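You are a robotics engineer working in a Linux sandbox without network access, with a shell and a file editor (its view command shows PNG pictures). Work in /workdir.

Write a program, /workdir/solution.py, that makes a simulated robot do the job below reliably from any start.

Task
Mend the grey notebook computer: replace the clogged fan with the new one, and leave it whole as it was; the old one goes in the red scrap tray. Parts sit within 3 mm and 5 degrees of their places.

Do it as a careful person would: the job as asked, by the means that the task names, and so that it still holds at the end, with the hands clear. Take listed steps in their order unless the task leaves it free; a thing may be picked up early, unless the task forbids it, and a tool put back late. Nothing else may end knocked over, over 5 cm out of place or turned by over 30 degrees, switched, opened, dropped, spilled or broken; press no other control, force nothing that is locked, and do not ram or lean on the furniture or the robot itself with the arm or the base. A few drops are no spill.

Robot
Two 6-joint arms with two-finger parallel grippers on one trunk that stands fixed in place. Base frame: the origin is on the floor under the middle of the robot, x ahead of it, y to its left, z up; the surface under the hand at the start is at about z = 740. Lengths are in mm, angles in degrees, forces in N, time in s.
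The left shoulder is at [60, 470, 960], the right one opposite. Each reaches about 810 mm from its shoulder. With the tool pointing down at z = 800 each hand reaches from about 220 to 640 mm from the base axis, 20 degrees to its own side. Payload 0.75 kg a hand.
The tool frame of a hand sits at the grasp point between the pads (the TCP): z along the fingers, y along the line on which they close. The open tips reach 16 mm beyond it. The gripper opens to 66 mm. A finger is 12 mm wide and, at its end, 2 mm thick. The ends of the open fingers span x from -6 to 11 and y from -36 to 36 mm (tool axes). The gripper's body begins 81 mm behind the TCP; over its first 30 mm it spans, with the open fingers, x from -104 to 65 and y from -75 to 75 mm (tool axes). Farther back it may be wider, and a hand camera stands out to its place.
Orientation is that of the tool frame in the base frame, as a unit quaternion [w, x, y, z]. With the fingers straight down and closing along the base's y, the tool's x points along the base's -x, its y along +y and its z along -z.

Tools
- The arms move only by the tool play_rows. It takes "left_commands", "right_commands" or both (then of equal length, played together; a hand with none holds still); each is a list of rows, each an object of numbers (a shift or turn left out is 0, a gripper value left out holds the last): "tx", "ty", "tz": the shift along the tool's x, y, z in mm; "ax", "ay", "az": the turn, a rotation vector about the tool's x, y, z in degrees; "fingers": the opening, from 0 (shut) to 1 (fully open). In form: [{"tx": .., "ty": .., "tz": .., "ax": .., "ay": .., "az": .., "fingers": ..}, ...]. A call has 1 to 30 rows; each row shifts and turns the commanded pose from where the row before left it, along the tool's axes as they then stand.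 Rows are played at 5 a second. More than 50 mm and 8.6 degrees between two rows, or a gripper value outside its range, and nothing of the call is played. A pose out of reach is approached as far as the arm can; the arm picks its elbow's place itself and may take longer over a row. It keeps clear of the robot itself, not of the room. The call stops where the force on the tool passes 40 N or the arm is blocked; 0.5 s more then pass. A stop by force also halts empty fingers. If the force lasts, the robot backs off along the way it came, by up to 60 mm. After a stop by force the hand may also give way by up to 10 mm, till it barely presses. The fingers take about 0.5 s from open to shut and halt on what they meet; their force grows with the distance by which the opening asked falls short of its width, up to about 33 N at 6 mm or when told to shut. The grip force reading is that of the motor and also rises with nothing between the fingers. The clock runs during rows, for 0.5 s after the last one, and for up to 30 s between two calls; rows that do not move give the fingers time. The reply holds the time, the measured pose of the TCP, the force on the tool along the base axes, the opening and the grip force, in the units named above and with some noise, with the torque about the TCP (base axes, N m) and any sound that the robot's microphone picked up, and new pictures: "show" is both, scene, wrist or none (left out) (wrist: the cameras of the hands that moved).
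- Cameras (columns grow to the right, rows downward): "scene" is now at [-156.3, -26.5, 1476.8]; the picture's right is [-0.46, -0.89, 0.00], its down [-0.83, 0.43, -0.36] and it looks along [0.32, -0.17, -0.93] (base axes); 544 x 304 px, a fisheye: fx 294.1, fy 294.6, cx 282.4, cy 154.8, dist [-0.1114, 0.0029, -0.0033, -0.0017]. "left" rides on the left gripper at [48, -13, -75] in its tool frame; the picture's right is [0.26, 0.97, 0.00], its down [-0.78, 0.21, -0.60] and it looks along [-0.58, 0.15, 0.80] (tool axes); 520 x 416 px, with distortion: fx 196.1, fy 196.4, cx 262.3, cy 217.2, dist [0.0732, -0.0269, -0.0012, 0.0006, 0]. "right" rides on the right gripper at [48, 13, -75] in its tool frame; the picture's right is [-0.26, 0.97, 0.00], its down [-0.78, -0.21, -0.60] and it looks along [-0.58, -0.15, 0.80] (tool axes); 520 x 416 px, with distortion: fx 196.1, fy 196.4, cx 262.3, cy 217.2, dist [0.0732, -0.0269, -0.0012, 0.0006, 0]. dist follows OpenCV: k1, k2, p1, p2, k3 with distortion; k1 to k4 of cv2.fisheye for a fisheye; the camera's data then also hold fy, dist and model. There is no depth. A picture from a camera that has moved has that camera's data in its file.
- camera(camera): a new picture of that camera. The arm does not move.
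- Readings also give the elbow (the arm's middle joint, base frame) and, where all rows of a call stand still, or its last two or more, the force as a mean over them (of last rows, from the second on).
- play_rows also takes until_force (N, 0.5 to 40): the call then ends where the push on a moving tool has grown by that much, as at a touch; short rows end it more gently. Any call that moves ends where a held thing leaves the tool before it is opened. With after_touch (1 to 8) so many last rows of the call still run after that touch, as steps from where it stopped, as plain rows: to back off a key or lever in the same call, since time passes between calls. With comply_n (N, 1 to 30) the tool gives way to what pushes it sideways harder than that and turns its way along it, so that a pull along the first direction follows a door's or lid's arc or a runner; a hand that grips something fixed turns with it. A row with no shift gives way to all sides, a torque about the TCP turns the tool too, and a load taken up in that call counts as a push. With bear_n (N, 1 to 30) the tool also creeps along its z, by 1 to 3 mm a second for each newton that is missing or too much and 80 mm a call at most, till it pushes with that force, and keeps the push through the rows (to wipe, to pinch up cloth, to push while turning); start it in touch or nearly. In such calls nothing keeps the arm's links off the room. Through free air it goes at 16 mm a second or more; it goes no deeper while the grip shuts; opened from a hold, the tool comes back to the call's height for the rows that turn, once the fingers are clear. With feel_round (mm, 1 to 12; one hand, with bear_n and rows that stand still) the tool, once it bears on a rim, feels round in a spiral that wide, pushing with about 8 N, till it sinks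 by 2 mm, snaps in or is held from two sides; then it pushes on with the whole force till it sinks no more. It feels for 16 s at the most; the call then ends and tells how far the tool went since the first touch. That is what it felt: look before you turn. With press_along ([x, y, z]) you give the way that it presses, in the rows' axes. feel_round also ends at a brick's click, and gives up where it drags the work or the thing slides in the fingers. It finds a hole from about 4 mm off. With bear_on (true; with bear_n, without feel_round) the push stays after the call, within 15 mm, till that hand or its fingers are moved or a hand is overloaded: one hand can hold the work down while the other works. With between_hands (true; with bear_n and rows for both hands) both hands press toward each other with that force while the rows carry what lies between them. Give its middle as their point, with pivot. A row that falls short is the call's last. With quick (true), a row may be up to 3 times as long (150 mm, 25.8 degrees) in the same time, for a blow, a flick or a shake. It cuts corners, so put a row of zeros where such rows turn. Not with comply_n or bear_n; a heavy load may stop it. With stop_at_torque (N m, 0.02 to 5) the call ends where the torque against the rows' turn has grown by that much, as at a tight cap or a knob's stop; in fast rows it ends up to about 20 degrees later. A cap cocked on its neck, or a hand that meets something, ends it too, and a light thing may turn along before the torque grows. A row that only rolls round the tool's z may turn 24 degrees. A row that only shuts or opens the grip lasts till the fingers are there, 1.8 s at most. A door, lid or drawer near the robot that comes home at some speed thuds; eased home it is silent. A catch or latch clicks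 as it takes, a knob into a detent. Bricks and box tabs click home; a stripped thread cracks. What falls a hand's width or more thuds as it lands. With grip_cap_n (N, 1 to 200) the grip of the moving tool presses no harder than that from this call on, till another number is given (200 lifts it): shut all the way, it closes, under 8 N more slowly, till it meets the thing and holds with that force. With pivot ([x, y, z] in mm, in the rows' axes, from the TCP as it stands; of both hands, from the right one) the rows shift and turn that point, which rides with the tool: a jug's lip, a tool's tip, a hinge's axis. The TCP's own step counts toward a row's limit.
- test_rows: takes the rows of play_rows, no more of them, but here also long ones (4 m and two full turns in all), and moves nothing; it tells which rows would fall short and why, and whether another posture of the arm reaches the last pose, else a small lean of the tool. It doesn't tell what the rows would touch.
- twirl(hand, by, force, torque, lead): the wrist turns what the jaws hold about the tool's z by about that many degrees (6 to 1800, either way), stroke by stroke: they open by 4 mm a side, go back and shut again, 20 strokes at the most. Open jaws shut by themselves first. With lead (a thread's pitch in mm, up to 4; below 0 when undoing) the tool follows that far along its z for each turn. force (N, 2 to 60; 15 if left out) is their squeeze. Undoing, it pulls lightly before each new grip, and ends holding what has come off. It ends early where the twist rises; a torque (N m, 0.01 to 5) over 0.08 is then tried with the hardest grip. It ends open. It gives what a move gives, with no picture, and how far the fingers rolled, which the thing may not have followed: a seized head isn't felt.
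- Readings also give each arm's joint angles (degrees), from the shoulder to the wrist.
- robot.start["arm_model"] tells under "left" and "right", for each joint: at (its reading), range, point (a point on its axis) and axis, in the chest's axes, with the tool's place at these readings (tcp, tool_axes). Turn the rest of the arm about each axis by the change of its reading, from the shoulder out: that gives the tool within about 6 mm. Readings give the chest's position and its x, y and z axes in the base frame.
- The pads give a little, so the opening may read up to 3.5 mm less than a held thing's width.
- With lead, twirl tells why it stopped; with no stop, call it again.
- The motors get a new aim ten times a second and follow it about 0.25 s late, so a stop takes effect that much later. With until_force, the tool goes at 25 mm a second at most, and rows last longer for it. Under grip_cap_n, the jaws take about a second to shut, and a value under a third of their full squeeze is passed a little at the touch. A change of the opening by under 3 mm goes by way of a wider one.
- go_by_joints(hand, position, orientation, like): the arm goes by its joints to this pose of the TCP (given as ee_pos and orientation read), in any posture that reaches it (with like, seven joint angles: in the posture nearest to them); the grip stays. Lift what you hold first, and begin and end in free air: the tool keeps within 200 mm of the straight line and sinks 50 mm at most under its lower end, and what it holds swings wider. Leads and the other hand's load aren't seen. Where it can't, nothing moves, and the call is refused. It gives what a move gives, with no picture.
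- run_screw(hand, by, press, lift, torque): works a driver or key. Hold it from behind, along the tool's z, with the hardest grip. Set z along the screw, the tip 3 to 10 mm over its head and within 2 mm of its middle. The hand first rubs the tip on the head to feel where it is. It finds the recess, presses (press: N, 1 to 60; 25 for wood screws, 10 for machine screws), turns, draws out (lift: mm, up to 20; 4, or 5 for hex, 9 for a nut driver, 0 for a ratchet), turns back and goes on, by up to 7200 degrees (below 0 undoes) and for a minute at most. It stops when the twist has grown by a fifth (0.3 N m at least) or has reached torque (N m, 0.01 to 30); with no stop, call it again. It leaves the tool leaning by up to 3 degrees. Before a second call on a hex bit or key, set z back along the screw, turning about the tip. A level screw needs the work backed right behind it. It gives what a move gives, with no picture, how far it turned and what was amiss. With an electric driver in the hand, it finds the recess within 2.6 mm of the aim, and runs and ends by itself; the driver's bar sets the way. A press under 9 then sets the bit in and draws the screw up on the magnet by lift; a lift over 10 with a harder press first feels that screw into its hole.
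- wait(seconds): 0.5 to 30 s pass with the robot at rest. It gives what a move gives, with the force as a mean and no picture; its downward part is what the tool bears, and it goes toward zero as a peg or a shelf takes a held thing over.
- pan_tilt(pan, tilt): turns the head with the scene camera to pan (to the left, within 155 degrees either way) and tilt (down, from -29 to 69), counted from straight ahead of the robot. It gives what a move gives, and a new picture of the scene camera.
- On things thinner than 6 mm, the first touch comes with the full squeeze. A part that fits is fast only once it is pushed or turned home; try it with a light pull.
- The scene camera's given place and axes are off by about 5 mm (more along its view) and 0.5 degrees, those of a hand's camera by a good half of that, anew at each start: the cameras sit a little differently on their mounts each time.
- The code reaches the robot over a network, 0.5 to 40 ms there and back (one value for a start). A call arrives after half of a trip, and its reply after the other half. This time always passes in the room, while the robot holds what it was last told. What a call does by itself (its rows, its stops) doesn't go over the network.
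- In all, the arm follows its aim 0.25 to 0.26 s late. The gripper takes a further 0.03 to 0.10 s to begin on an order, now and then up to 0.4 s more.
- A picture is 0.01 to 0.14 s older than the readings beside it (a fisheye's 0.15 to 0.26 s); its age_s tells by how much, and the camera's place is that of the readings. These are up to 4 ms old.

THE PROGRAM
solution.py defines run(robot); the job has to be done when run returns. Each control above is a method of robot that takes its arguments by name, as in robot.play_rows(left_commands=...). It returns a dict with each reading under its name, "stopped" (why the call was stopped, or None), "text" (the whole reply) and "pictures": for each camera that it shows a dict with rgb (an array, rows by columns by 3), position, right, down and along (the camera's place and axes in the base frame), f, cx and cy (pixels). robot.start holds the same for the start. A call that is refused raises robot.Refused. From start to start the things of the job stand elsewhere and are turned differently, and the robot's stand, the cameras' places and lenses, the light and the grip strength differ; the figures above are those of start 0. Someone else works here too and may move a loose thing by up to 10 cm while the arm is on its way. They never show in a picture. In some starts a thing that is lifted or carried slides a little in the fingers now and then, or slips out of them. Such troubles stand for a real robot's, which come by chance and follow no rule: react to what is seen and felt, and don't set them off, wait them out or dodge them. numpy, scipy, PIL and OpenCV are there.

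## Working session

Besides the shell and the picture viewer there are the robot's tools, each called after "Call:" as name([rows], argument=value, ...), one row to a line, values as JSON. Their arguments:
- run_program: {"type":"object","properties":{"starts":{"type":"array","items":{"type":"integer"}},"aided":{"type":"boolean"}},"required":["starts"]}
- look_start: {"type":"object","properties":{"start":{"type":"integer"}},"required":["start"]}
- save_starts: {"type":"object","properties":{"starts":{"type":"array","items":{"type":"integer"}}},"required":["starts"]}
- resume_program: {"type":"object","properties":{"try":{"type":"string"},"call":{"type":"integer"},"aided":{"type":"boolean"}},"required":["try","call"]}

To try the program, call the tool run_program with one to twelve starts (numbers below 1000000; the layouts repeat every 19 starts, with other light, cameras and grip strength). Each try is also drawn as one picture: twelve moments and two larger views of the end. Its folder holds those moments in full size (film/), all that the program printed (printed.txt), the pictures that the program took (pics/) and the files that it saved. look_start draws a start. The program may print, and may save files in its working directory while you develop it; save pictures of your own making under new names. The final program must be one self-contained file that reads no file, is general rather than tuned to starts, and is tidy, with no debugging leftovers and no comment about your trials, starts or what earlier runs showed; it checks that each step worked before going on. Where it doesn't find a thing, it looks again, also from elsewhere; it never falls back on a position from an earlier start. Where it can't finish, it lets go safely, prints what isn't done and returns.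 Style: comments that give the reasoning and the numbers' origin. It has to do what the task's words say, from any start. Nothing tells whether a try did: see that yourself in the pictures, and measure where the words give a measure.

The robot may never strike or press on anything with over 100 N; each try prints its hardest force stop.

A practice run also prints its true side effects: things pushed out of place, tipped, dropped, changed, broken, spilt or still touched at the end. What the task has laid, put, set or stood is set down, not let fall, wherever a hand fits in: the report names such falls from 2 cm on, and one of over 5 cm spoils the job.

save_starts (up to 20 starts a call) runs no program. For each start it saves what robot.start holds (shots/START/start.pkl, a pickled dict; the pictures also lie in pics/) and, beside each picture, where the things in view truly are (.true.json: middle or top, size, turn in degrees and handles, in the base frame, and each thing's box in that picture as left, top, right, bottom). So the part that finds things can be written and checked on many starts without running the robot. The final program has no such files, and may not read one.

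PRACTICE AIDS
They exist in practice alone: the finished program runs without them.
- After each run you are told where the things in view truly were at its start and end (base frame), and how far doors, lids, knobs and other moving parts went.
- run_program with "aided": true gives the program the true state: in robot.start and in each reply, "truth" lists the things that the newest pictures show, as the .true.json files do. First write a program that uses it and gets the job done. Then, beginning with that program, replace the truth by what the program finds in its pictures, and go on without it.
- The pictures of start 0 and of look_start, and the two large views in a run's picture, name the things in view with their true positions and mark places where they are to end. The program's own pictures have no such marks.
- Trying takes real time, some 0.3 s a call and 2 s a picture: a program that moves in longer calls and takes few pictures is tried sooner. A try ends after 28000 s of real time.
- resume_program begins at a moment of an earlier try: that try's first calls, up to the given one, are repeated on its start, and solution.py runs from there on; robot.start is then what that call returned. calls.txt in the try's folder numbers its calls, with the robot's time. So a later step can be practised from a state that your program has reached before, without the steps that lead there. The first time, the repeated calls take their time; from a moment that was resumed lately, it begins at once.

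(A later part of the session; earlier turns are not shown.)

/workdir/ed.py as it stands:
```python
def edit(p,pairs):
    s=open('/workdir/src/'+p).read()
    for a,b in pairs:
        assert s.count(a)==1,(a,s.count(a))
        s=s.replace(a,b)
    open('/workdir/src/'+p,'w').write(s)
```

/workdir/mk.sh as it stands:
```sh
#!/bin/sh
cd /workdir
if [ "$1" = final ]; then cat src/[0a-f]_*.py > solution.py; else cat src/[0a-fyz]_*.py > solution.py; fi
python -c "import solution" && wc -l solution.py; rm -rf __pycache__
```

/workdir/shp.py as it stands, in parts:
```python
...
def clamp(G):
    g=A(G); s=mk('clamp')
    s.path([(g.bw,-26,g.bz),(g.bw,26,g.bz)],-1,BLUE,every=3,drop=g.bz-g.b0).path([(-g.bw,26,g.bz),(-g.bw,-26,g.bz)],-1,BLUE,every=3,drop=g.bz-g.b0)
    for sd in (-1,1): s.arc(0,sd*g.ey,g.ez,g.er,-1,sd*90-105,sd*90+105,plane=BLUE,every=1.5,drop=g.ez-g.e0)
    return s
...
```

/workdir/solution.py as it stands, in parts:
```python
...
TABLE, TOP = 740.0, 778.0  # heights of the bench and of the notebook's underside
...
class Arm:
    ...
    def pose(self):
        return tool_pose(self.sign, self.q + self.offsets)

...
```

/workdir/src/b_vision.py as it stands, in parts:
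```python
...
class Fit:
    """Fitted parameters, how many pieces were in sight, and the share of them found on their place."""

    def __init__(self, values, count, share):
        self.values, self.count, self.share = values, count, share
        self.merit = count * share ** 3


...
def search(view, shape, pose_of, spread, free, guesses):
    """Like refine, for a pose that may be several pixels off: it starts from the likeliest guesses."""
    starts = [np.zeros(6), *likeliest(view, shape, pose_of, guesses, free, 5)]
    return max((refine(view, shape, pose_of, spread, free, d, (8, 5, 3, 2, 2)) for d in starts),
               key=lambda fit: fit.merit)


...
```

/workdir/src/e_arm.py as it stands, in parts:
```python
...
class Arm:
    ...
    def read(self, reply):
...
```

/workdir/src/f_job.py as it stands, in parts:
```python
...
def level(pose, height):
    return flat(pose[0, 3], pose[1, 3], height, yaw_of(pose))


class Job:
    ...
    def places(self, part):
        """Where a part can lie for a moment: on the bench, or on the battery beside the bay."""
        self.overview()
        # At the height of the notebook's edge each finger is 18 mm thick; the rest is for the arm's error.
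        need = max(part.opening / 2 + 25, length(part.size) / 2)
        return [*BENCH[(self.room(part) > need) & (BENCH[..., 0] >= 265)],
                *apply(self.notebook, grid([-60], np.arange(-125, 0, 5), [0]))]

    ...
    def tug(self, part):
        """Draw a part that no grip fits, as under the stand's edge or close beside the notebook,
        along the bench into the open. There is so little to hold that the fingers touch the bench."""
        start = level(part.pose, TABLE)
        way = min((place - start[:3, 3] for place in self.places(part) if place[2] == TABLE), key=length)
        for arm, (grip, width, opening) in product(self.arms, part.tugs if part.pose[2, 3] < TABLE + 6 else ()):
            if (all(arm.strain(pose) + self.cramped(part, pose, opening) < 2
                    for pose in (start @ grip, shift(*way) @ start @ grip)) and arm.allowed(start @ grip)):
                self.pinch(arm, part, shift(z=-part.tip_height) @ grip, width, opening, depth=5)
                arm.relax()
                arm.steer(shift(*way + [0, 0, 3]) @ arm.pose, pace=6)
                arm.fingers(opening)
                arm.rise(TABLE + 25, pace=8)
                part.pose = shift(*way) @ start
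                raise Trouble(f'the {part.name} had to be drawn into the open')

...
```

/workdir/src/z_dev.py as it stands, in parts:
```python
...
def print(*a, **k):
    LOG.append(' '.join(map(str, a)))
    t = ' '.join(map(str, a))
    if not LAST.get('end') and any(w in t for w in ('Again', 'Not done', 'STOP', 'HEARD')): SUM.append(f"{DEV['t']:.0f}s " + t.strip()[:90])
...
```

```bash
cd /workdir && for r in 014 015 016 018 029 031 022; do echo "== $r"; for d in runs/${r}_*; do f=$d/log.txt; [ -f $f ] || f=$d/printed.txt; grep -o 'the [a-z ]* slipped' $f | sed "s|^|${d#runs/} |"; done; done; python - <<'E'
import pickle,glob,re
for d in sorted(glob.glob('runs/0[123][0-9]_*')):
    try: log=open(d+'/log.txt').read()
    except Exception: continue
    for m in re.finditer(r'the fan clamp slipped',log):
        s=re.search(r'see fan clamp.*tilt \S+/(\S+) true\(nb\) (.*)',log[m.end():]); print(d,s and s.groups())
E
```

```text
== 014
== 015
015_start11 the clogged fan slipped
015_start19 the new fan slipped
015_start8 the new fan slipped
== 016
016_start20 the service hatch slipped
016_start31 the clogged fan slipped
== 018
018_start36 the new fan slipped
== 029
== 031
031_start60 the clogged fan slipped
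031_start60 the service hatch slipped
031_start62 the clogged fan slipped
031_start65 the service hatch slipped
== 022
022_start0 the clogged fan slipped
022_start0 the service hatch slipped
022_start1 the service hatch slipped
022_start1 the service hatch slipped
022_start1 the fan clamp slipped
022_start1 the service hatch slipped
022_start10 the service hatch slipped
022_start11 the clogged fan slipped
022_start11 the clogged fan slipped
022_start11 the clogged fan slipped
022_start2 the service hatch slipped
022_start2 the service hatch slipped
022_start2 the clogged fan slipped
022_start3 the fan clamp slipped
022_start3 the clogged fan slipped
022_start3 the new fan slipped
022_start4 the service hatch slipped
022_start5 the service hatch slipped
022_start5 the fan clamp slipped
022_start6 the fan clamp slipped
022_start6 the fan clamp slipped
022_start6 the fan clamp slipped
022_start7 the service hatch slipped
022_start8 the service hatch slipped
022_start8 the new fan slipped
022_start8 the new fan slipped
022_start8 the fan clamp slipped
022_start9 the service hatch slipped
022_start9 the new fan slipped
022_start9 the new fan slipped
runs/022_start1 ('0', '[  8. 234. -33.]]')
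runs/022_start3 ('0', '[23.  9.  5.]]')
runs/022_start5 ('78', '[ 19. -30.  -8.]]')
runs/022_start6 ('12', '[ 14. 127.  12.]]')
runs/022_start6 ('0', '[ 13. 207. -33.]]')
runs/022_start6 ('0', '[-59. -33.   5.]]')
runs/022_start8 ('0', '[  7. 205. -33.]]')
```

```bash
cd /workdir && python - <<'E'
from ed import edit
edit('f_job.py',[("""        start = level(part.pose, TABLE)
        way = min((place - start[:3, 3] for place in self.places(part) if place[2] == TABLE), key=length)
        for arm, (grip, width, opening) in product(self.arms, part.tugs if part.pose[2, 3] < TABLE + 6 else ()):
""","""        start = level(part.pose, TABLE)
        ways = [place - start[:3, 3] for place in self.places(part) if place[2] == TABLE]
        if not ways or part.pose[2, 3] > TABLE + 6:
            return
        way = min(ways, key=length)
        for arm, (grip, width, opening) in product(self.arms, part.tugs):
""")])
E
./mk.sh final; awk 'length>110{print FILENAME": "FNR": "length}' solution.py; sed -n '/^# -* the job/,$p' solution.py | sed -n '1,330p'
```

```text
1419 solution.py
# ------------------------------------------------------------------ the job

TRAVEL = 835.0  # for empty fingers: 45 mm over the highest thing on the bench
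CARRY = 798.0   # for a carried part's base: 11 mm over the notebook's tall foot
TRIES = 8
BENCH = grid(np.arange(150, 850, 5), np.arange(-550, 850, 5), [TABLE]).reshape(140, -1, 3)  # a map's cells


def apart(a, b):
    """How far two poses lie apart, seen from above."""
    return length(a[:2, 3] - b[:2, 3])


def level(pose, height):
    return flat(pose[0, 3], pose[1, 3], height, yaw_of(pose))


class Job:
    def __init__(self, robot):
        self.robot = robot
        self.left, self.right = self.arms = Arm(robot, 'left'), Arm(robot, 'right')
        self.notebook, self.notebook_shape = None, notebook_shape()
        self.notebook_lost = False
        self.scene, self.scene_error = None, np.eye(4)  # the newest overview, and how its camera is off
        self.mat = None  # which cells of BENCH it shows bare
        across = (0, 0, 90), (0, 0, -90)
        self.hatch = Part('service hatch', hatch_shape(), (106, 134, 13), 180, width=12, opening=34,
                          tip_height=4.5, holds=across, seat=BAY @ shift(z=-3), lead=3,
                          rim=Shape().box(-53, 53, -67, 67, 3, 1, plane=GREEN, drop=3))
        self.hatch.blocks = np.array([(106, 134, 3), (12, 60, 13)])  # plate and rib
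        self.clamp = Part('fan clamp', clamp_shape(), (12, 78, 10), 180, width=10, opening=32,
                          tip_height=2.5, holds=across, seat=shift(27, -75, -14), lead=6)
        self.old_fan, self.new_fan = Fan('clogged fan', dusty=True), Fan('new fan', dusty=False)
        self.tray = Thing('scrap tray', Shape().box(-61, 61, -71, 71, 28, -1, plane=RED, every=5, drop=28),
                          (122, 142, 28), 180)
        self.parts = self.hatch, self.clamp, self.old_fan, self.new_fan
        self.things = *self.parts, self.tray

    # -------------------------------------------------------------- seeing

    def fit_mount(self, arm, picture):
        """Find how the camera really sits on the hand, from the fingers that it sees."""
        view = View(picture)
        guesses = grid(span(9, 3), span(6, 2), span(9, 3), [0], [0], [0])
        fit = search(view, finger_shape(arm.width), lambda d: inv(step(d) @ MOUNTS[arm.side]),
                     (3, 3, 4, 0.3, 0.3, 0.3), view.free, guesses)
        arm.mount = step(fit.values) @ MOUNTS[arm.side]
        return fit.share > 0.85

    def picture(self, camera):
        return self.robot.camera(camera=camera)['pictures'][camera]

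    def look(self, arm, spread=0.5):
        """Take a hand's picture. The notebook in it shows where the hand truly is; view.sure tells
        whether it did. spread is by how many degrees the joints' offsets may have changed."""
        view = View(self.picture(arm.side))
        view.free = view.cover(inv(arm.mount), finger_solids(arm.width), 2)
        free = view.cover(inv(arm.pose @ arm.mount), [apply(thing.pose, thing.corners)
                                                      for thing in self.things if thing.pose is not None])

        def pose_of(d):
            return inv(tool_pose(arm.sign, arm.q + arm.offsets + d) @ arm.mount) @ self.notebook

        fit = refine(view, self.notebook_shape, pose_of, [spread] * 6, free)
        # The bay's stepped rim can hold a fit some mm off its place, so any but a near perfect
        # one has to stand up to a search. The wrist's offsets change most.
        dice = np.random.default_rng(0)
        for width in (1, 2, 1.5):
            if fit.count >= 40 and fit.share < 0.92:
                guesses = dice.normal(size=(3000, 6)) * [0.6, 0.4, 0.5, 1, 0.8, 1] * spread * width
                other = search(view, self.notebook_shape, pose_of, [spread] * 6, free, guesses)
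                if other.count >= 40 and other.share > fit.share + 0.04:
                    fit = other
        view.sure = fit.count >= 40 and fit.share > 0.65
        if view.sure:
            arm.offsets = arm.offsets + fit.values
        elif fit.count >= 80 and fit.share < 0.45:
            self.notebook_lost = True
            raise Trouble('the notebook is not where it was')
        view.pose = arm.pose @ arm.mount
        return view

    def overview(self):
        """Take the scene camera's picture, with both arms out of its way."""
        for arm in self.arms:
            self.park(arm)
        self.scene = View(self.picture('scene'))
        self.scene.pose = self.scene.pose @ self.scene_error
        at = self.scene.pixels(apply(inv(self.scene.pose), BENCH))
        green = sample(self.scene.planes[GREEN], at) / (sample(self.scene.level, at) + 1)
        # The green mat is most of the bench. The robot's stand hides it up to about x = 250.
        self.mat = (green > np.percentile(green, 75) / 2) | (BENCH[..., 0] < 255)

    def best_fit(self, view, shape, poses, spread, looks_right=lambda view, pose: True):
        """The best fit that starts from one of these poses, and the pose that it ends at."""
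        best = Fit(None, 0, 0.0), None
        for pose in poses:
            fit = refine(view, shape, lambda d: inv(view.pose) @ pose @ step(d), spread, view.free,
                         reaches=(6, 4, 3, 2, 2))
            if fit.merit > best[0].merit and looks_right(view, pose @ step(fit.values)):
                best = fit, pose @ step(fit.values)
        return best

    def find_notebook(self):
        """Find the notebook in the overview; what lies in or on it has gone with it."""
        shape = self.notebook_shape
        if self.notebook is None or apart(self.hatch.pose, self.notebook @ BAY) < 5:
            shape = shape.plus(self.hatch.shape, self.hatch.seat)
        for pan in (0, 25, -25):
            self.robot.pan_tilt(pan=pan, tilt=52)
            self.robot.wait(seconds=2)  # for the head to come to rest
            self.overview()
            poses = scan(self.scene, shape, self.scene.free, (400, 50 + 8 * pan, TOP), 300, 3)
            fit, pose = self.best_fit(self.scene, shape, poses, (5, 5, 0.01, 0.01, 0.01, 5))
            if fit.share > 0.4:  # no more is asked, since this camera does not resolve the slots
                break
        else:
            raise Trouble('the notebook is not in sight')
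        for part in self.parts:
            if part.pose is not None and TABLE + 8 < part.pose[2, 3] < TOP + 8:
                part.pose = level(pose, TOP) @ inv(self.notebook) @ part.pose
        self.notebook, self.notebook_lost = level(pose, TOP), False

    def survey(self):
        """Find the things, and how far the cameras and each arm's joints are off their readings."""
        for arm in self.arms:
            known = self.fit_mount(arm, self.robot.start['pictures'][arm.side])
            if arm.aim is None:
                arm.jump(self.rest(arm))
            for yaw in (0, 40, -40):
                if not known:
                    self.go_over(arm, self.rest(arm) @ turn(z=yaw))
                    known = self.fit_mount(arm, self.picture(arm.side))
        self.find_notebook()
        first = self.notebook
        self.hatch.pose = first @ self.hatch.seat
        seen = []
        for arm, x, y, yaw in ((self.right, -50, -190, 90), (self.right, -40, -130, 20),
                               (self.left, -40, 100, 0), (self.left, -20, -60, 70)):
            self.go_over(arm, arm.within_reach(first @ flat(x, y, 110, yaw) @ DOWN))
            if self.look(arm, spread=2).sure:
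                seen.append((arm, arm.q, inv(arm.pose) @ first))
        if {arm for arm, _, _ in seen} != set(self.arms):
            raise Trouble('a hand camera does not find the notebook')

        # The scene camera's error has gone into the offsets, where it would mislead the arms far
        # from the notebook. So share it out: the shoulders and elbows read truer than the wrists.
        def misses(x):
            offsets = dict(zip(self.arms, (x[:6], x[6:12])))
            notebook = first @ flat(x[12], x[13], 0, x[14])
            gaps = [six_of(inv(notebook) @ tool_pose(arm.sign, q + offsets[arm]) @ pose)
                    for arm, q, pose in seen]
            return np.r_[x / ([1, 0.4, 0.5, 2, 1.5, 2.5] * 2 + [8, 8, 0.7]),
                         np.ravel(np.divide(gaps, [2, 2, 2, 0.4, 0.4, 0.4]))]

        x = least_squares(misses, np.zeros(15)).x
        self.left.offsets, self.right.offsets = x[:6], x[6:12]
        self.notebook = first @ flat(x[12], x[13], 0, x[14])
        for part in (self.hatch, self.clamp, self.old_fan):
            part.pose = self.notebook @ part.seat
        view = self.scene
        fit = search(view, self.notebook_shape, lambda d: inv(view.pose @ step(d)) @ self.notebook,
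                     (6, 6, 9, 0.6, 0.6, 0.6), view.free, grid(span(16, 4), span(16, 4), *[[0]] * 4))
        view.pose, self.scene_error = view.pose @ step(fit.values), self.scene_error @ step(fit.values)
        self.seek(self.new_fan)
        self.seek(self.tray)

    def see(self, view, thing, radius):
        """Find a thing in a hand's picture, within radius of where it was. It may lie askew."""
        poses = [thing.pose, *scan(view, thing.sought, view.free, thing.pose[:3, 3], radius, 6)]
        spread = 5, 5, 5, 3, 3, 10
        fit, pose = self.best_fit(view, thing.shape, poses, spread, thing.looks_right)
        if thing.alike == 360 and 0 < fit.share < 0.87:  # a fan's hub and intake fit at any turn
            poses = [pose @ turn(z=yaw) for yaw in range(0, 360, 10)]
            fit, pose = self.best_fit(view, thing.shape, poses, spread, thing.looks_right)
        if fit.share < 0.55 or fit.count < 0.3 * len(thing.shape.table):
            return False
        # Hatch and clamp look the same either way round, but are to go back as they were.
        thing.pose = pose @ turn(z=thing.alike * round(yaw_of(inv(pose) @ thing.pose) / thing.alike))
        thing.lost, thing.not_at = False, []
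        return True

    def sight(self, view, thing, middle, radius, share):
        """Pick a thing out from afar, on the bench or on or in the notebook."""
        poses = [pose for height in (TABLE, TOP - 25, TOP)
                 for pose in scan(view, thing.sought, view.free, (*middle, height), radius, 8)
                 if all(apart(pose, other) > 30 for other in thing.not_at)
                 and abs(self.ground(pose[:3, 3]) - height) < 7]
        fit, pose = self.best_fit(view, thing.sought, poses, (5, 5, 2, 2, 2, 10), thing.looks_right)
        if fit.share < share or fit.count < 0.6 * len(thing.sought.table):
            return False
        thing.pose = pose
        return True

    def seek(self, thing):
        """Look for a thing all over the bench: in the newest overview, then with the hands' cameras."""
        if self.sight(self.scene, thing, (400, 50), 480, 0.55 + 0.1 * len(thing.not_at)):
            return
        for x, y in ((300, -130), (300, 130), (300, -330), (300, 330), (430, -130), (430, 130), (300, 530)):
            arm = self.left if y > 0 else self.right
            self.go_over(arm, arm.within_reach(shift(x, y, 930) @ DOWN))
            if self.sight(self.look(arm), thing, (x - 20, y), 180, 0.7):
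                return
        raise Trouble(f'the {thing.name} is not in sight')

    def find(self, thing):
        """See a thing from close by, with the nearer hand; if it has gone, seek it."""
        for _ in range(4):
            x, y, _ = thing.pose[:3, 3]
            z = self.ground([x, y, 0])
            thing.pose = level(thing.pose, min(z + 11, thing.pose[2, 3]))
            arm = self.left if y > (-40 if z > TABLE else 30) else self.right
            for height, radius in ((90, 60), (170, 130)):
                self.go_over(arm, arm.within_reach(shift(max(x, 265), y, z + height) @ DOWN))
                if self.see(self.look(arm), thing, radius):
                    return
            thing.not_at.append(thing.pose)
            self.overview()
            self.seek(thing)
        raise Trouble(f'the {thing.name} is not in sight')

    def see_held(self, arm, view):
        """Measure how the part sits in the hand. The pads keep it midway between them and square
        to them, but it can slide along them and swing about the line on which they close."""
        part, held = arm.part, arm.held

        def held_at(d):
            return shift(*TIP) @ step(d) @ shift(*-TIP) @ held

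        fit = search(view, part.shape, lambda d: inv(arm.mount) @ held_at(d), (5, 1, 4, 1, 5, 1.5), view.free,
                     grid(span(24, 2), [0], span(6, 2), [0], span(24, 4), [0]))
        # A part that has swung far is not held level again, lest the hand's body come down first.
        # Setting it down swings it back.
        if fit.share < 0.55 or apply(inv(held_at(fit.values)), HAND_BODY)[:, 2].min() < 8:
            return False
        arm.held = held_at(fit.values)
        part.pose = arm.pose @ arm.held
        return True

    def see_seated(self, view, part):
        """Whether a part is in its seat, a little more strictly than the task's 3 mm and 5 degrees."""
        seen = self.see(view, part, 12)
        miss = np.abs(six_of(inv(self.notebook @ part.seat) @ part.pose))
        part.seated = seen and length(miss[:2]) < 2.5 and miss[2] < 3 and miss[5] < 4
        return part.seated

    def in_tray(self, part):
        """A fan's middle comes no nearer than half its 54 mm to the tray's walls."""
        return (np.abs(six_of(inv(self.tray.pose) @ part.pose)[:3]) < (35, 45, 20)).all()

    # -------------------------------------------------------------- choosing places and grips

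    def ground(self, points, without=None):
        """The height of what lies under these points; with a part given, other loose things count."""
        points = np.asarray(points, float)

        def inside(pose, x, y):
            return (np.abs(apply(inv(pose), points)[..., :2]) < (x, y)).all(-1)

        height = np.where(inside(self.notebook, 122, 175), TOP, TABLE)
        height = np.where(inside(self.notebook @ BAY, 48, 62), TOP - 25, height)
        if without:
            wall = inside(self.tray.pose, 62, 72) & ~inside(self.tray.pose, 54, 64)
            height = np.where(wall, TABLE + 28, height)
            for x, y, half in ((27, -42, (3, 3)), (27, -108, (3, 3)), (80, -75, (7, 62))):  # pins, heat sink
                height = np.maximum(height, inside(self.notebook @ shift(x, y), *half) * (TOP - 8))
            for part in self.parts:
                if part is not without and part.pose[2, 3] < without.pose[2, 3] + 5:
                    for x, y, z in part.blocks:
                        height = np.maximum(height, inside(part.pose, x / 2, y / 2) * (part.pose[2, 3] + z))
        return height

    def cramped(self, part, pose, opening=None):
        """How deep the hand, at this pose and up to 3 mm beside it, would reach into other things.
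        A pin may stand between an open finger and the part, so the fingers' way in counts too."""
        end, middle = np.split(finger_solids(opening or part.opening)[0], 2)
        edges = np.linspace(end, middle, 12)
        finger = np.linspace(edges[:, :2], edges[:, 2:], 6).reshape(-1, 3)
        finger = np.vstack([finger + [0, inward, 0] for inward in (-3, 1.5, 6)])
        points = apply(pose, np.vstack([finger, finger * [1, -1, 1], HAND_BODY]))
        return max(0.0, np.max(self.ground(points, part) - points[:, 2]))

    def clutter(self):
        """A map of how far each cell lies within something that is none of the job's things, such
        as the leaflet or the wall. One overview does not tell their heights."""
        known = self.ground(BENCH) > TABLE
        for thing in self.things:
            known |= np.linalg.norm(BENCH - thing.pose[:3, 3], axis=-1) < length(thing.size) / 2
        # From the head, the notebook's 38 mm of height hide about as much of the mat behind it.
        return 5 * distance_transform_edt(~self.mat & (5 * distance_transform_edt(~known) > 45))

    def grips(self, arm, part, start, goal, awkward=False):
        """The grips by which this arm can take the part from start to goal, with their costs.
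        Awkward ones are off its middle, lean far, open narrowly, or come skew and turn it."""
        holds, leans, skews = part.holds, (0, 10, -10, 20, -20, 30, -30, 40, -40), (0, 12, -12)
        if not awkward:
            holds, leans, skews = [hold for hold in holds if not any(hold[:2])], leans[:7], skews[:1]
        if part.alike == 360 and any(apart(pose, self.notebook @ part.seat) < 4 and pose[2, 3] < TOP - 15
                                     for pose in (start, goal)):
            # In its seat a fan has the heat sink at its outlet and the pins close beside the
            # fingers, and the camera must see its ears.
            holds, leans, skews = holds[:1], leans[:3], skews[:1]
        clutter = self.clutter()
        found = []
        for (x, y, yaw), lean, skew in product(holds, leans, skews):
            grip = part.grip(x, y, yaw + skew, lean)
            cost = (abs(lean) + abs(skew) + np.hypot(x, y)) / 10 + 0.5 * (yaw != holds[0][2])
            cost += 2 * sum(abs(grip[:3, 1] @ bad[:3, 1]) > 0.7 for bad in part.bad_grips)
            for pose, opening in ((start @ grip, part.narrow if awkward else None), (goal @ grip, None)):
                cost += arm.strain(pose)
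                if cost == np.inf:
                    break
                cells = (apply(pose, HAND_BODY) - BENCH[0, 0])[:, 1::-1] / 5
                cost += 3 * self.cramped(part, pose, opening) + sample(clutter, cells).max() / 10
            else:
                found.append((cost, grip))
        return sorted(found, key=lambda option: option[0])

    def choose_grip(self, arm, part, goal, awkward=False):
        """The best grip that the robot allows, or None. A cost of 7 is a hand that leans 30
        degrees at the end of its reach, or whose fingers may just touch something."""
        for cost, grip in self.grips(arm, part, part.pose, goal, awkward)[:10]:
            if cost < (30 if awkward else 7):
                self.park(self.other(arm))
                if arm.allowed(part.pose @ grip) and arm.allowed(goal @ grip):
                    return grip
        return None

    def room(self, part):
        """A map of how far each cell of the bench is from anything but this part."""
```

```bash
cd /workdir && python - <<'E'
from ed import edit
edit('b_vision.py',[('''    """Fitted parameters, how many pieces were in sight, and the share of them found on their place."""
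''','''    """Fitted parameters, how many pieces were in sight, and the share of them found on their place.

    On the thing itself the share is 0.9 or more, unless shadow or glare take some edges away. On a
    busy ground up to half of the pieces meet an edge by chance. All limits on it lie in between.
    """
''')])
edit('f_job.py',[
("""TRIES = 8
""","""TRIES = 8       # for each step; a slip, a moved thing and a poor grip can all come in one
"""),
("""        across = (0, 0, 90), (0, 0, -90)
""","""        # Hatch and clamp are held across their rib and bar, with 11 mm to spare on either side,
        # and the fingers end 1.5 mm over the plate and 2.5 mm over the fan.
        across = (0, 0, 90), (0, 0, -90)
"""),
('''        """Find how the camera really sits on the hand, from the fingers that it sees."""
''','''        """Find how the camera really sits on the hand, from the fingers that it sees. Its given
        place is off by about 3 mm and 0.3 degrees; three times that is searched."""
'''),
("""        view.sure = fit.count >= 40 and fit.share > 0.65
""","""        view.sure = fit.count >= 40 and fit.share > 0.65  # fewer pieces may all lie on one line
"""),
("""        seen = []
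        for arm, x, y, yaw in""","""        seen = []  # two postures for each arm, with the wrist rolled far between them
        for arm, x, y, yaw in"""),
("""        view = self.scene
        fit = search(""","""        view = self.scene  # its given place is off by about 5 mm and 0.5 degrees
        fit = search("""),
("""        spread = 5, 5, 5, 3, 3, 10
""","""        spread = 5, 5, 5, 3, 3, 10  # about two steps of the scan
"""),
('''        """Look for a thing all over the bench: in the newest overview, then with the hands' cameras."""
''','''        """Look for a thing all over the bench: in the newest overview, where more is asked after
        each false sighting, then with the hands' cameras, whose views from 190 mm up overlap."""
'''),
("""            arm = self.left if y > (-40 if z > TABLE else 30) else self.right
""","""            # Over the notebook the left hand is preferred, since it does the fitting.
            arm = self.left if y > (-40 if z > TABLE else 30) else self.right
"""),
("""            for height, radius in ((90, 60), (170, 130)):
""","""            for height, radius in ((90, 60), (170, 130)):  # someone may have moved it by 100 mm
"""),
])
E
./mk.sh final; awk 'length>110{print FILENAME": "FNR": "length}' solution.py; sed -n '/def room/,$p' solution.py
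```

```text
1428 solution.py
    def room(self, part):
        """A map of how far each cell of the bench is from anything but this part."""
        free = self.mat | (np.linalg.norm(BENCH - part.pose[:3, 3], axis=-1) < length(part.size) / 2 + 10)
        return 5 * distance_transform_edt(free & (self.ground(BENCH, part) == TABLE))

    def parking(self, part):
        """Where to lay a part that goes back later: beyond the notebook's left end, the clamp
        alongside it and the hatch farther out. At x = 350 the hand still stands upright so near
        its shoulder, and keeps well clear of the back of the bench."""
        y, yaw = (345, 0) if part is self.hatch else (225, 90)
        wish = [350, apply(self.notebook, [0, y, 0])[1], TABLE]
        footprint = np.abs(apply(turn(z=yaw), part.size)[:2]) // 10 * 2 + 1
        room = cv2.erode(self.room(part), np.ones(footprint.astype(int), np.uint8))
        cost = np.linalg.norm(BENCH - wish, axis=-1) + 10 * np.maximum(0, 30 - room)
        return flat(*BENCH.reshape(-1, 3)[np.argmin(cost + 1e4 * (BENCH[..., 0] < 350))], yaw)

    def places(self, part):
        """Where a part can lie for a moment: on the bench, or on the battery beside the bay."""
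        self.overview()
        # At the height of the notebook's edge each finger is 18 mm thick; the rest is for the arm's error.
        need = max(part.opening / 2 + 25, length(part.size) / 2)
        return [*BENCH[(self.room(part) > need) & (BENCH[..., 0] >= 265)],
                *apply(self.notebook, grid([-60], np.arange(-125, 0, 5), [0]))]

    def relay(self, part, taker, goal):
        """An arm, its grip and a place at which it can lay the part down for taker to bring to goal,
        or None. Both arms reach only a narrow strip along y = 0, which the notebook may cover."""
        places = self.places(part)
        shoulders = SHOULDER[:2] * [[1, 1], [1, -1]]
        places.sort(key=lambda p: max(545, np.linalg.norm(p[:2] - shoulders, axis=1).max())
                    + abs(p[0] - 290) / 10 + abs(p[1]) / 20 + (p[2] - TABLE) / 4)
        spaced = []
        for place in places:
            if len(spaced) < 4 and all(length(place - other) > 20 for other in spaced):
                spaced.append(place)
        for awkward in (False, True):
            options = []
            for (rank, place), yaw in product(enumerate(spaced), (0, 30, -30, 60, -60, 90, -90)):
                pose = flat(*place, yaw_of(self.notebook) + yaw)
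                onward = self.grips(taker, part, pose, goal)
                for arm in self.arms:
                    there = self.grips(arm, part, part.pose, pose, awkward) if onward else []
                    if there:
                        cost = there[0][0] + onward[0][0] + rank / 4 + abs(yaw) / 90
                        options.append((cost, arm, pose, onward[0][1]))
            for _, arm, pose, onward in sorted(options, key=lambda option: option[0])[:8]:
                grip = self.choose_grip(arm, part, pose, awkward) if taker.allowed(pose @ onward) else None
                if grip is not None:
                    return arm, grip, pose
        return None

    # -------------------------------------------------------------- handling

    def other(self, arm):
        return self.right if arm is self.left else self.left

    def rest(self, arm):
        return shift(360, 470 * arm.sign, 960) @ DOWN

    def park(self, arm):
        if arm.part:
            self.carry(arm, flat(*self.rest(arm)[:3, 3], yaw_of(arm.part.pose)))
        elif apart(arm.pose, self.rest(arm)) > 30:
            arm.rise(TRAVEL)
            arm.steer(self.rest(arm), pace=40)

    def go_over(self, arm, pose, opening=66):
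        """Bring an empty hand to a pose from above, with the other arm out of the way."""
        self.park(self.other(arm))
        if apart(arm.pose, pose) > 25 or abs(yaw_of(inv(arm.pose) @ pose)) > 15:
            arm.rise(TRAVEL)
            up = max(0, TRAVEL - apply(pose, TIP)[2])
            arm.steer(arm.within_reach(shift(z=up) @ pose), pace=40, opening=opening)
        if length(arm.pose[:3, 3] - pose[:3, 3]) > 10 or abs(arm.width - opening) > 3:
            arm.steer(pose, opening=opening)

    def pinch(self, arm, part, grip, width, opening, depth=0.0):
        """Come down on the part, looking twice on the way, and shut the fingers on it where it is
        this wide. Returns how much higher than planned they are."""
        for back, radius in ((60, 40), (20, 12)):
            before = part.pose
            self.go_over(arm, before @ grip @ shift(z=-back), max(opening, 32))  # 32 mm to see between
            if not self.see(self.look(arm), part, radius):
                raise Trouble(f'the {part.name} is not where it was')
            if apart(before, part.pose) > radius or abs(yaw_of(inv(before) @ part.pose)) > 15:
                raise Trouble(f'the {part.name} has moved')
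        pose = part.pose
        if tilt_of(pose) < 6:  # so little is the fit's own error, as is a height some mm under the ground
            pose = level(pose, np.clip(self.ground(pose[:3, 3]), pose[2, 3], pose[2, 3] + 4))
        part.bad_grips.append(grip)  # until it has held
        arm.move(shift(z=12) @ pose @ grip, opening=opening, within=1.5)
        arm.latched = False
        arm.lower(pose @ grip, depth, stride=3.5)
        high = arm.pose[2, 3] - (pose @ grip)[2, 3]
        if high > 3:
            raise Trouble(f'the fingers met something over the {part.name}')
        arm.fingers(0)
        if abs(arm.width + 1 - width) > 3:  # the pads give by about 1 mm
            arm.fingers(opening)
            raise Trouble(f'the grip on the {part.name} failed')
        part.bad_grips = []
        return high

    def take(self, arm, part, grip):
        """Grip the part and lift it off its pins or out of its catches."""
        opening = part.narrow if self.cramped(part, part.pose @ grip) > 3 else part.opening
        high = self.pinch(arm, part, grip, part.width, opening)
        skew = (yaw_of(grip) + 45) % 90 - 45  # the pads have turned the part square to them
        arm.part, arm.held, part.seated = part, inv(flat(0, 0, high, -skew) @ grip), False
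        if arm.overhang(arm.pose):  # draw it out from under the stand's edge
            arm.steer(shift(arm.overhang(arm.pose), 0, 4) @ arm.pose, pace=5)
        arm.rise(apply(arm.pose, TIP)[2] + part.lead + 6, pace=5)

    def tug(self, part):
        """Draw a part that no grip fits, as under the stand's edge or close beside the notebook,
        along the bench into the open. There is so little to hold that the fingers touch the bench."""
        start = level(part.pose, TABLE)
        ways = [place - start[:3, 3] for place in self.places(part) if place[2] == TABLE]
        if not ways or part.pose[2, 3] > TABLE + 6:
            return
        way = min(ways, key=length)
        for arm, (grip, width, opening) in product(self.arms, part.tugs):
            if (all(arm.strain(pose) + self.cramped(part, pose, opening) < 2
                    for pose in (start @ grip, shift(*way) @ start @ grip)) and arm.allowed(start @ grip)):
                self.pinch(arm, part, shift(z=-part.tip_height) @ grip, width, opening, depth=5)
                arm.relax()
                arm.steer(shift(*way + [0, 0, 3]) @ arm.pose, pace=6)
                arm.fingers(opening)
                arm.rise(TABLE + 25, pace=8)
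                part.pose = shift(*way) @ start
                raise Trouble(f'the {part.name} had to be drawn into the open')

    def carry(self, arm, goal, height=CARRY):
        """Carry the held part low over the bench until it is above goal."""
        if arm.part.pose[2, 3] < CARRY - 4:
            arm.move(arm.within_reach(level(arm.part.pose, CARRY) @ inv(arm.held)))
        arm.steer(level(goal, height) @ inv(arm.held))

    def let_go(self, arm):
        part, arm.part = arm.part, None
        arm.relax()
        arm.fingers(part.opening)
        arm.rise(apply(arm.pose, TIP)[2] + part.size[2] + 12, pace=8)

    def set_down(self, arm, goal):
        """Feel the held part down onto a level place, let go, and see that it lies there."""
        part = arm.part
        if self.cramped(part, goal @ inv(arm.held)) > 6:  # 3 mm that a grip may start with, 3 of error
            raise Trouble(f'the hand has no room where the {part.name} is to go')
        arm.move(shift(z=12) @ goal @ inv(arm.held))
        arm.lower(goal @ inv(arm.held), depth=15)
        if part.pose[2, 3] > goal[2, 3] + 8:  # twice the arm's error, and less than any part is high
            raise Trouble(f'something lies where the {part.name} is to go')
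        self.let_go(arm)
        if not self.see(self.look(arm), part, 20) or apart(part.pose, goal) > 20 or tilt_of(part.pose) > 8:
            raise Trouble(f'the {part.name} does not lie where it was put')

    def lay(self, arm, goal):
        self.carry(arm, goal)
        self.see_held(arm, self.look(arm))
        self.set_down(arm, goal)

    def lay_aside(self, arm):
        """Free the hand at the nearest level place."""
        part, was = arm.part, arm.part.pose
        for place in sorted(self.places(part), key=lambda place: length(place[:2] - was[:2, 3]))[::4]:
            goal = flat(*place, yaw_of(was))
            pose = goal @ inv(arm.held)
            if arm.strain(pose) < 1 and self.cramped(part, shift(z=2) @ pose) == 0 and arm.allowed(pose):
                return self.lay(arm, goal)
        raise Trouble(f'there is no room for the {part.name}')

    def lay_in_tray(self, arm):
        self.carry(arm, self.tray_floor(), TABLE + 46)  # 18 mm over its rim
        view = self.look(arm)
        self.see_held(arm, view)
        view.free = view.cover(inv(arm.mount) @ arm.held, [arm.part.corners])
        if not self.see(view, self.tray, 130):
            self.tray.lost = True
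            raise Trouble('the tray is not where it was')
        self.carry(arm, self.tray_floor(), TABLE + 46)
        self.set_down(arm, self.tray_floor())

    def tray_floor(self):
        return flat(*self.tray.pose[:2, 3], TABLE + 4, yaw_of(self.notebook))

    def seat(self, arm):
        """Lower the held part into its place in the notebook, and press a catch home. Returns
        the picture that shows it there."""
        part = arm.part
        goal = self.notebook @ part.seat
        catch = part is not self.new_fan
        self.carry(arm, goal)
        self.see_held(arm, self.look(arm))
        # Pins and rim leave 1 mm of play all round, so further tries are spaced by about that.
        for x, y in ((0, 0), (0, 0), (1.2, 0), (-1.2, 0), (0, 1.2), (0, -1.2)):
            arm.move(shift(z=part.lead + 9) @ goal @ inv(arm.held))
            seen = self.see_held(arm, self.look(arm))
            end = shift(x, y) @ goal @ inv(arm.held)
            if not seen or self.cramped(part, end) > 2:
                raise Trouble(f'the {part.name} has slid too far in the fingers')
            arm.move(shift(z=part.lead + 5) @ end, within=0.7)
            arm.lower(end, depth=6, push=7, stride=1.5, guided=part.lead - 1)
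            for _ in range(8):  # a catch needs less than 20 N
                if catch and not arm.latched and arm.force < 24 and part.pose[2, 3] < goal[2, 3] + 2.5:
                    arm.press(4)
            if arm.latched if catch else part.pose[2, 3] < goal[2, 3] + 2.5:
                break
            arm.relax()
        else:
            raise Trouble(f'the {part.name} does not go into its place')
        self.let_go(arm)
        view = self.look(arm)
        if not self.see_seated(view, part) or (catch and not arm.latched):
            raise Trouble(f'the {part.name} does not sit fast in its place')
        return view

    # -------------------------------------------------------------- the steps

    def fetch(self, part, arm, goal):
        """Have this arm take the part so that it can bring it to goal. Where it cannot, one of
        the arms first moves the part to a place where it can."""
        grip = self.choose_grip(arm, part, goal)
        if grip is None:
            relay = self.relay(part, arm, goal)
            if relay is None:
                self.tug(part)
                raise Trouble(f'no hand can take the {part.name} where it lies')
            helper, grip, place = relay
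            self.take(helper, part, grip)
            self.lay(helper, place)
            grip = self.choose_grip(arm, part, goal)
        if grip is None:
            raise Trouble(f'the {part.name} still lies ill for the {arm.side} hand')
        self.take(arm, part, grip)

    def take_off(self, part):
        place = self.parking(part)
        self.fetch(part, self.left, place)
        self.lay(self.left, place)

    def scrap(self, part):
        if self.in_tray(part) and self.choose_grip(self.right, part, self.tray_floor()) is None:
            return  # it has slipped into the tray, too near a wall for the fingers
        self.fetch(part, self.right, self.tray_floor())
        self.lay_in_tray(self.right)

    def put_in(self, part):
        self.fetch(part, self.left, self.notebook @ part.seat)
        return self.seat(self.left)

    def clamp_fan(self, clamp):
        """The clamp snaps on just as well over a fan that has meanwhile left its pins. If so, both
        are fitted anew."""
        if not self.new_fan.seated:
            if clamp.seated:
                self.take_off(clamp)
            self.find(self.new_fan)
            self.put_in(self.new_fan)
        view = self.put_in(clamp)
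        view.free = view.cover(inv(view.pose) @ clamp.pose, [clamp.corners], 1)
        if not self.see_seated(view, self.new_fan):
            raise Trouble('the new fan has left its pins')

    def check_tray(self, part):
        """Someone else works here too, and the tray and what lies in it are loose."""
        self.find(self.tray)
        self.find(part)
        if not self.in_tray(part):
            self.scrap(part)

    def recover(self):
        """After a trouble: empty the hands, and find again whatever is no longer where it was."""
        if self.notebook_lost:
            self.find_notebook()
        for arm in self.arms:
            if arm.part:
                self.lay_aside(arm)
        for thing in self.things:
            if thing.lost:
                self.find(thing)

    def attempt(self, action, *parts):
        for _ in range(TRIES):
            try:
                self.recover()
                action(*parts)
                return True
            except (Trouble, self.robot.Refused) as trouble:
                print('Again:', trouble)
                for part in parts:
                    part.lost = True
        return False

    def withdraw(self):
        """Set down whatever is still held, right where the hand is, and take the hands away."""
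        for arm in self.arms:
            if arm.part:
                arm.lower(arm.pose, depth=90)
                self.let_go(arm)
            self.park(arm)


def run(robot):
    job = Job(robot)
    steps = [('find the things', job.survey),
             ('take off the hatch', job.take_off, job.hatch),
             ('take off the fan clamp', job.take_off, job.clamp),
             ('put the clogged fan in the tray', job.scrap, job.old_fan),
             ('fit the new fan', job.put_in, job.new_fan),
             ('clamp the new fan', job.clamp_fan, job.clamp),
             ('refit the hatch', job.put_in, job.hatch),
             ('see that the clogged fan is still in the tray', job.check_tray, job.old_fan)]
    while steps and job.attempt(*steps[0][1:]):
        del steps[0]
    for _ in range(3):
        try:
            job.withdraw()
            break
        except (Trouble, robot.Refused) as trouble:
            print('Again:', trouble)
    print('Not done: ' + '; '.join(step[0] for step in steps) if steps else 'Done.')
```

```bash
cd /workdir; ls; ls src; wc -l solution.py; cp solution.py /tmp/sol_before.py; ./mk.sh final; cmp solution.py /tmp/sol_before.py && echo same; grep -n "truth" solution.py | head
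```

```text
G_nb.pkl
L.sh
S.py
ba.py
base.py
cov1.txt
cov2.txt
dv.py
dv2.py
ed.py
fing.pkl
fing.py
hv.py
inj
mk.sh
mkres.py
mont.py
nb.py
obs_fan.pkl
old
pics
plot.py
runs
shots
shp.py
solution.py
src
start0
t1.py
t10.py
t11.py
t12.py
t13.py
t14.py
t15.py
t16.py
t17.py
t18.py
t19.py
t2.py
t20.py
t21.py
t22.py
t23.py
t24.py
t25.py
t26.py
t27.py
t3.py
t4.py
t5.py
t6.py
t7.py
t8.py
t9.py
tabl.py
0_head.py
a_geom.py
b_vision.py
c_kin.py
d_things.py
e_arm.py
f_job.py
z_dev.py
1428 solution.py
1428 solution.py
same
```

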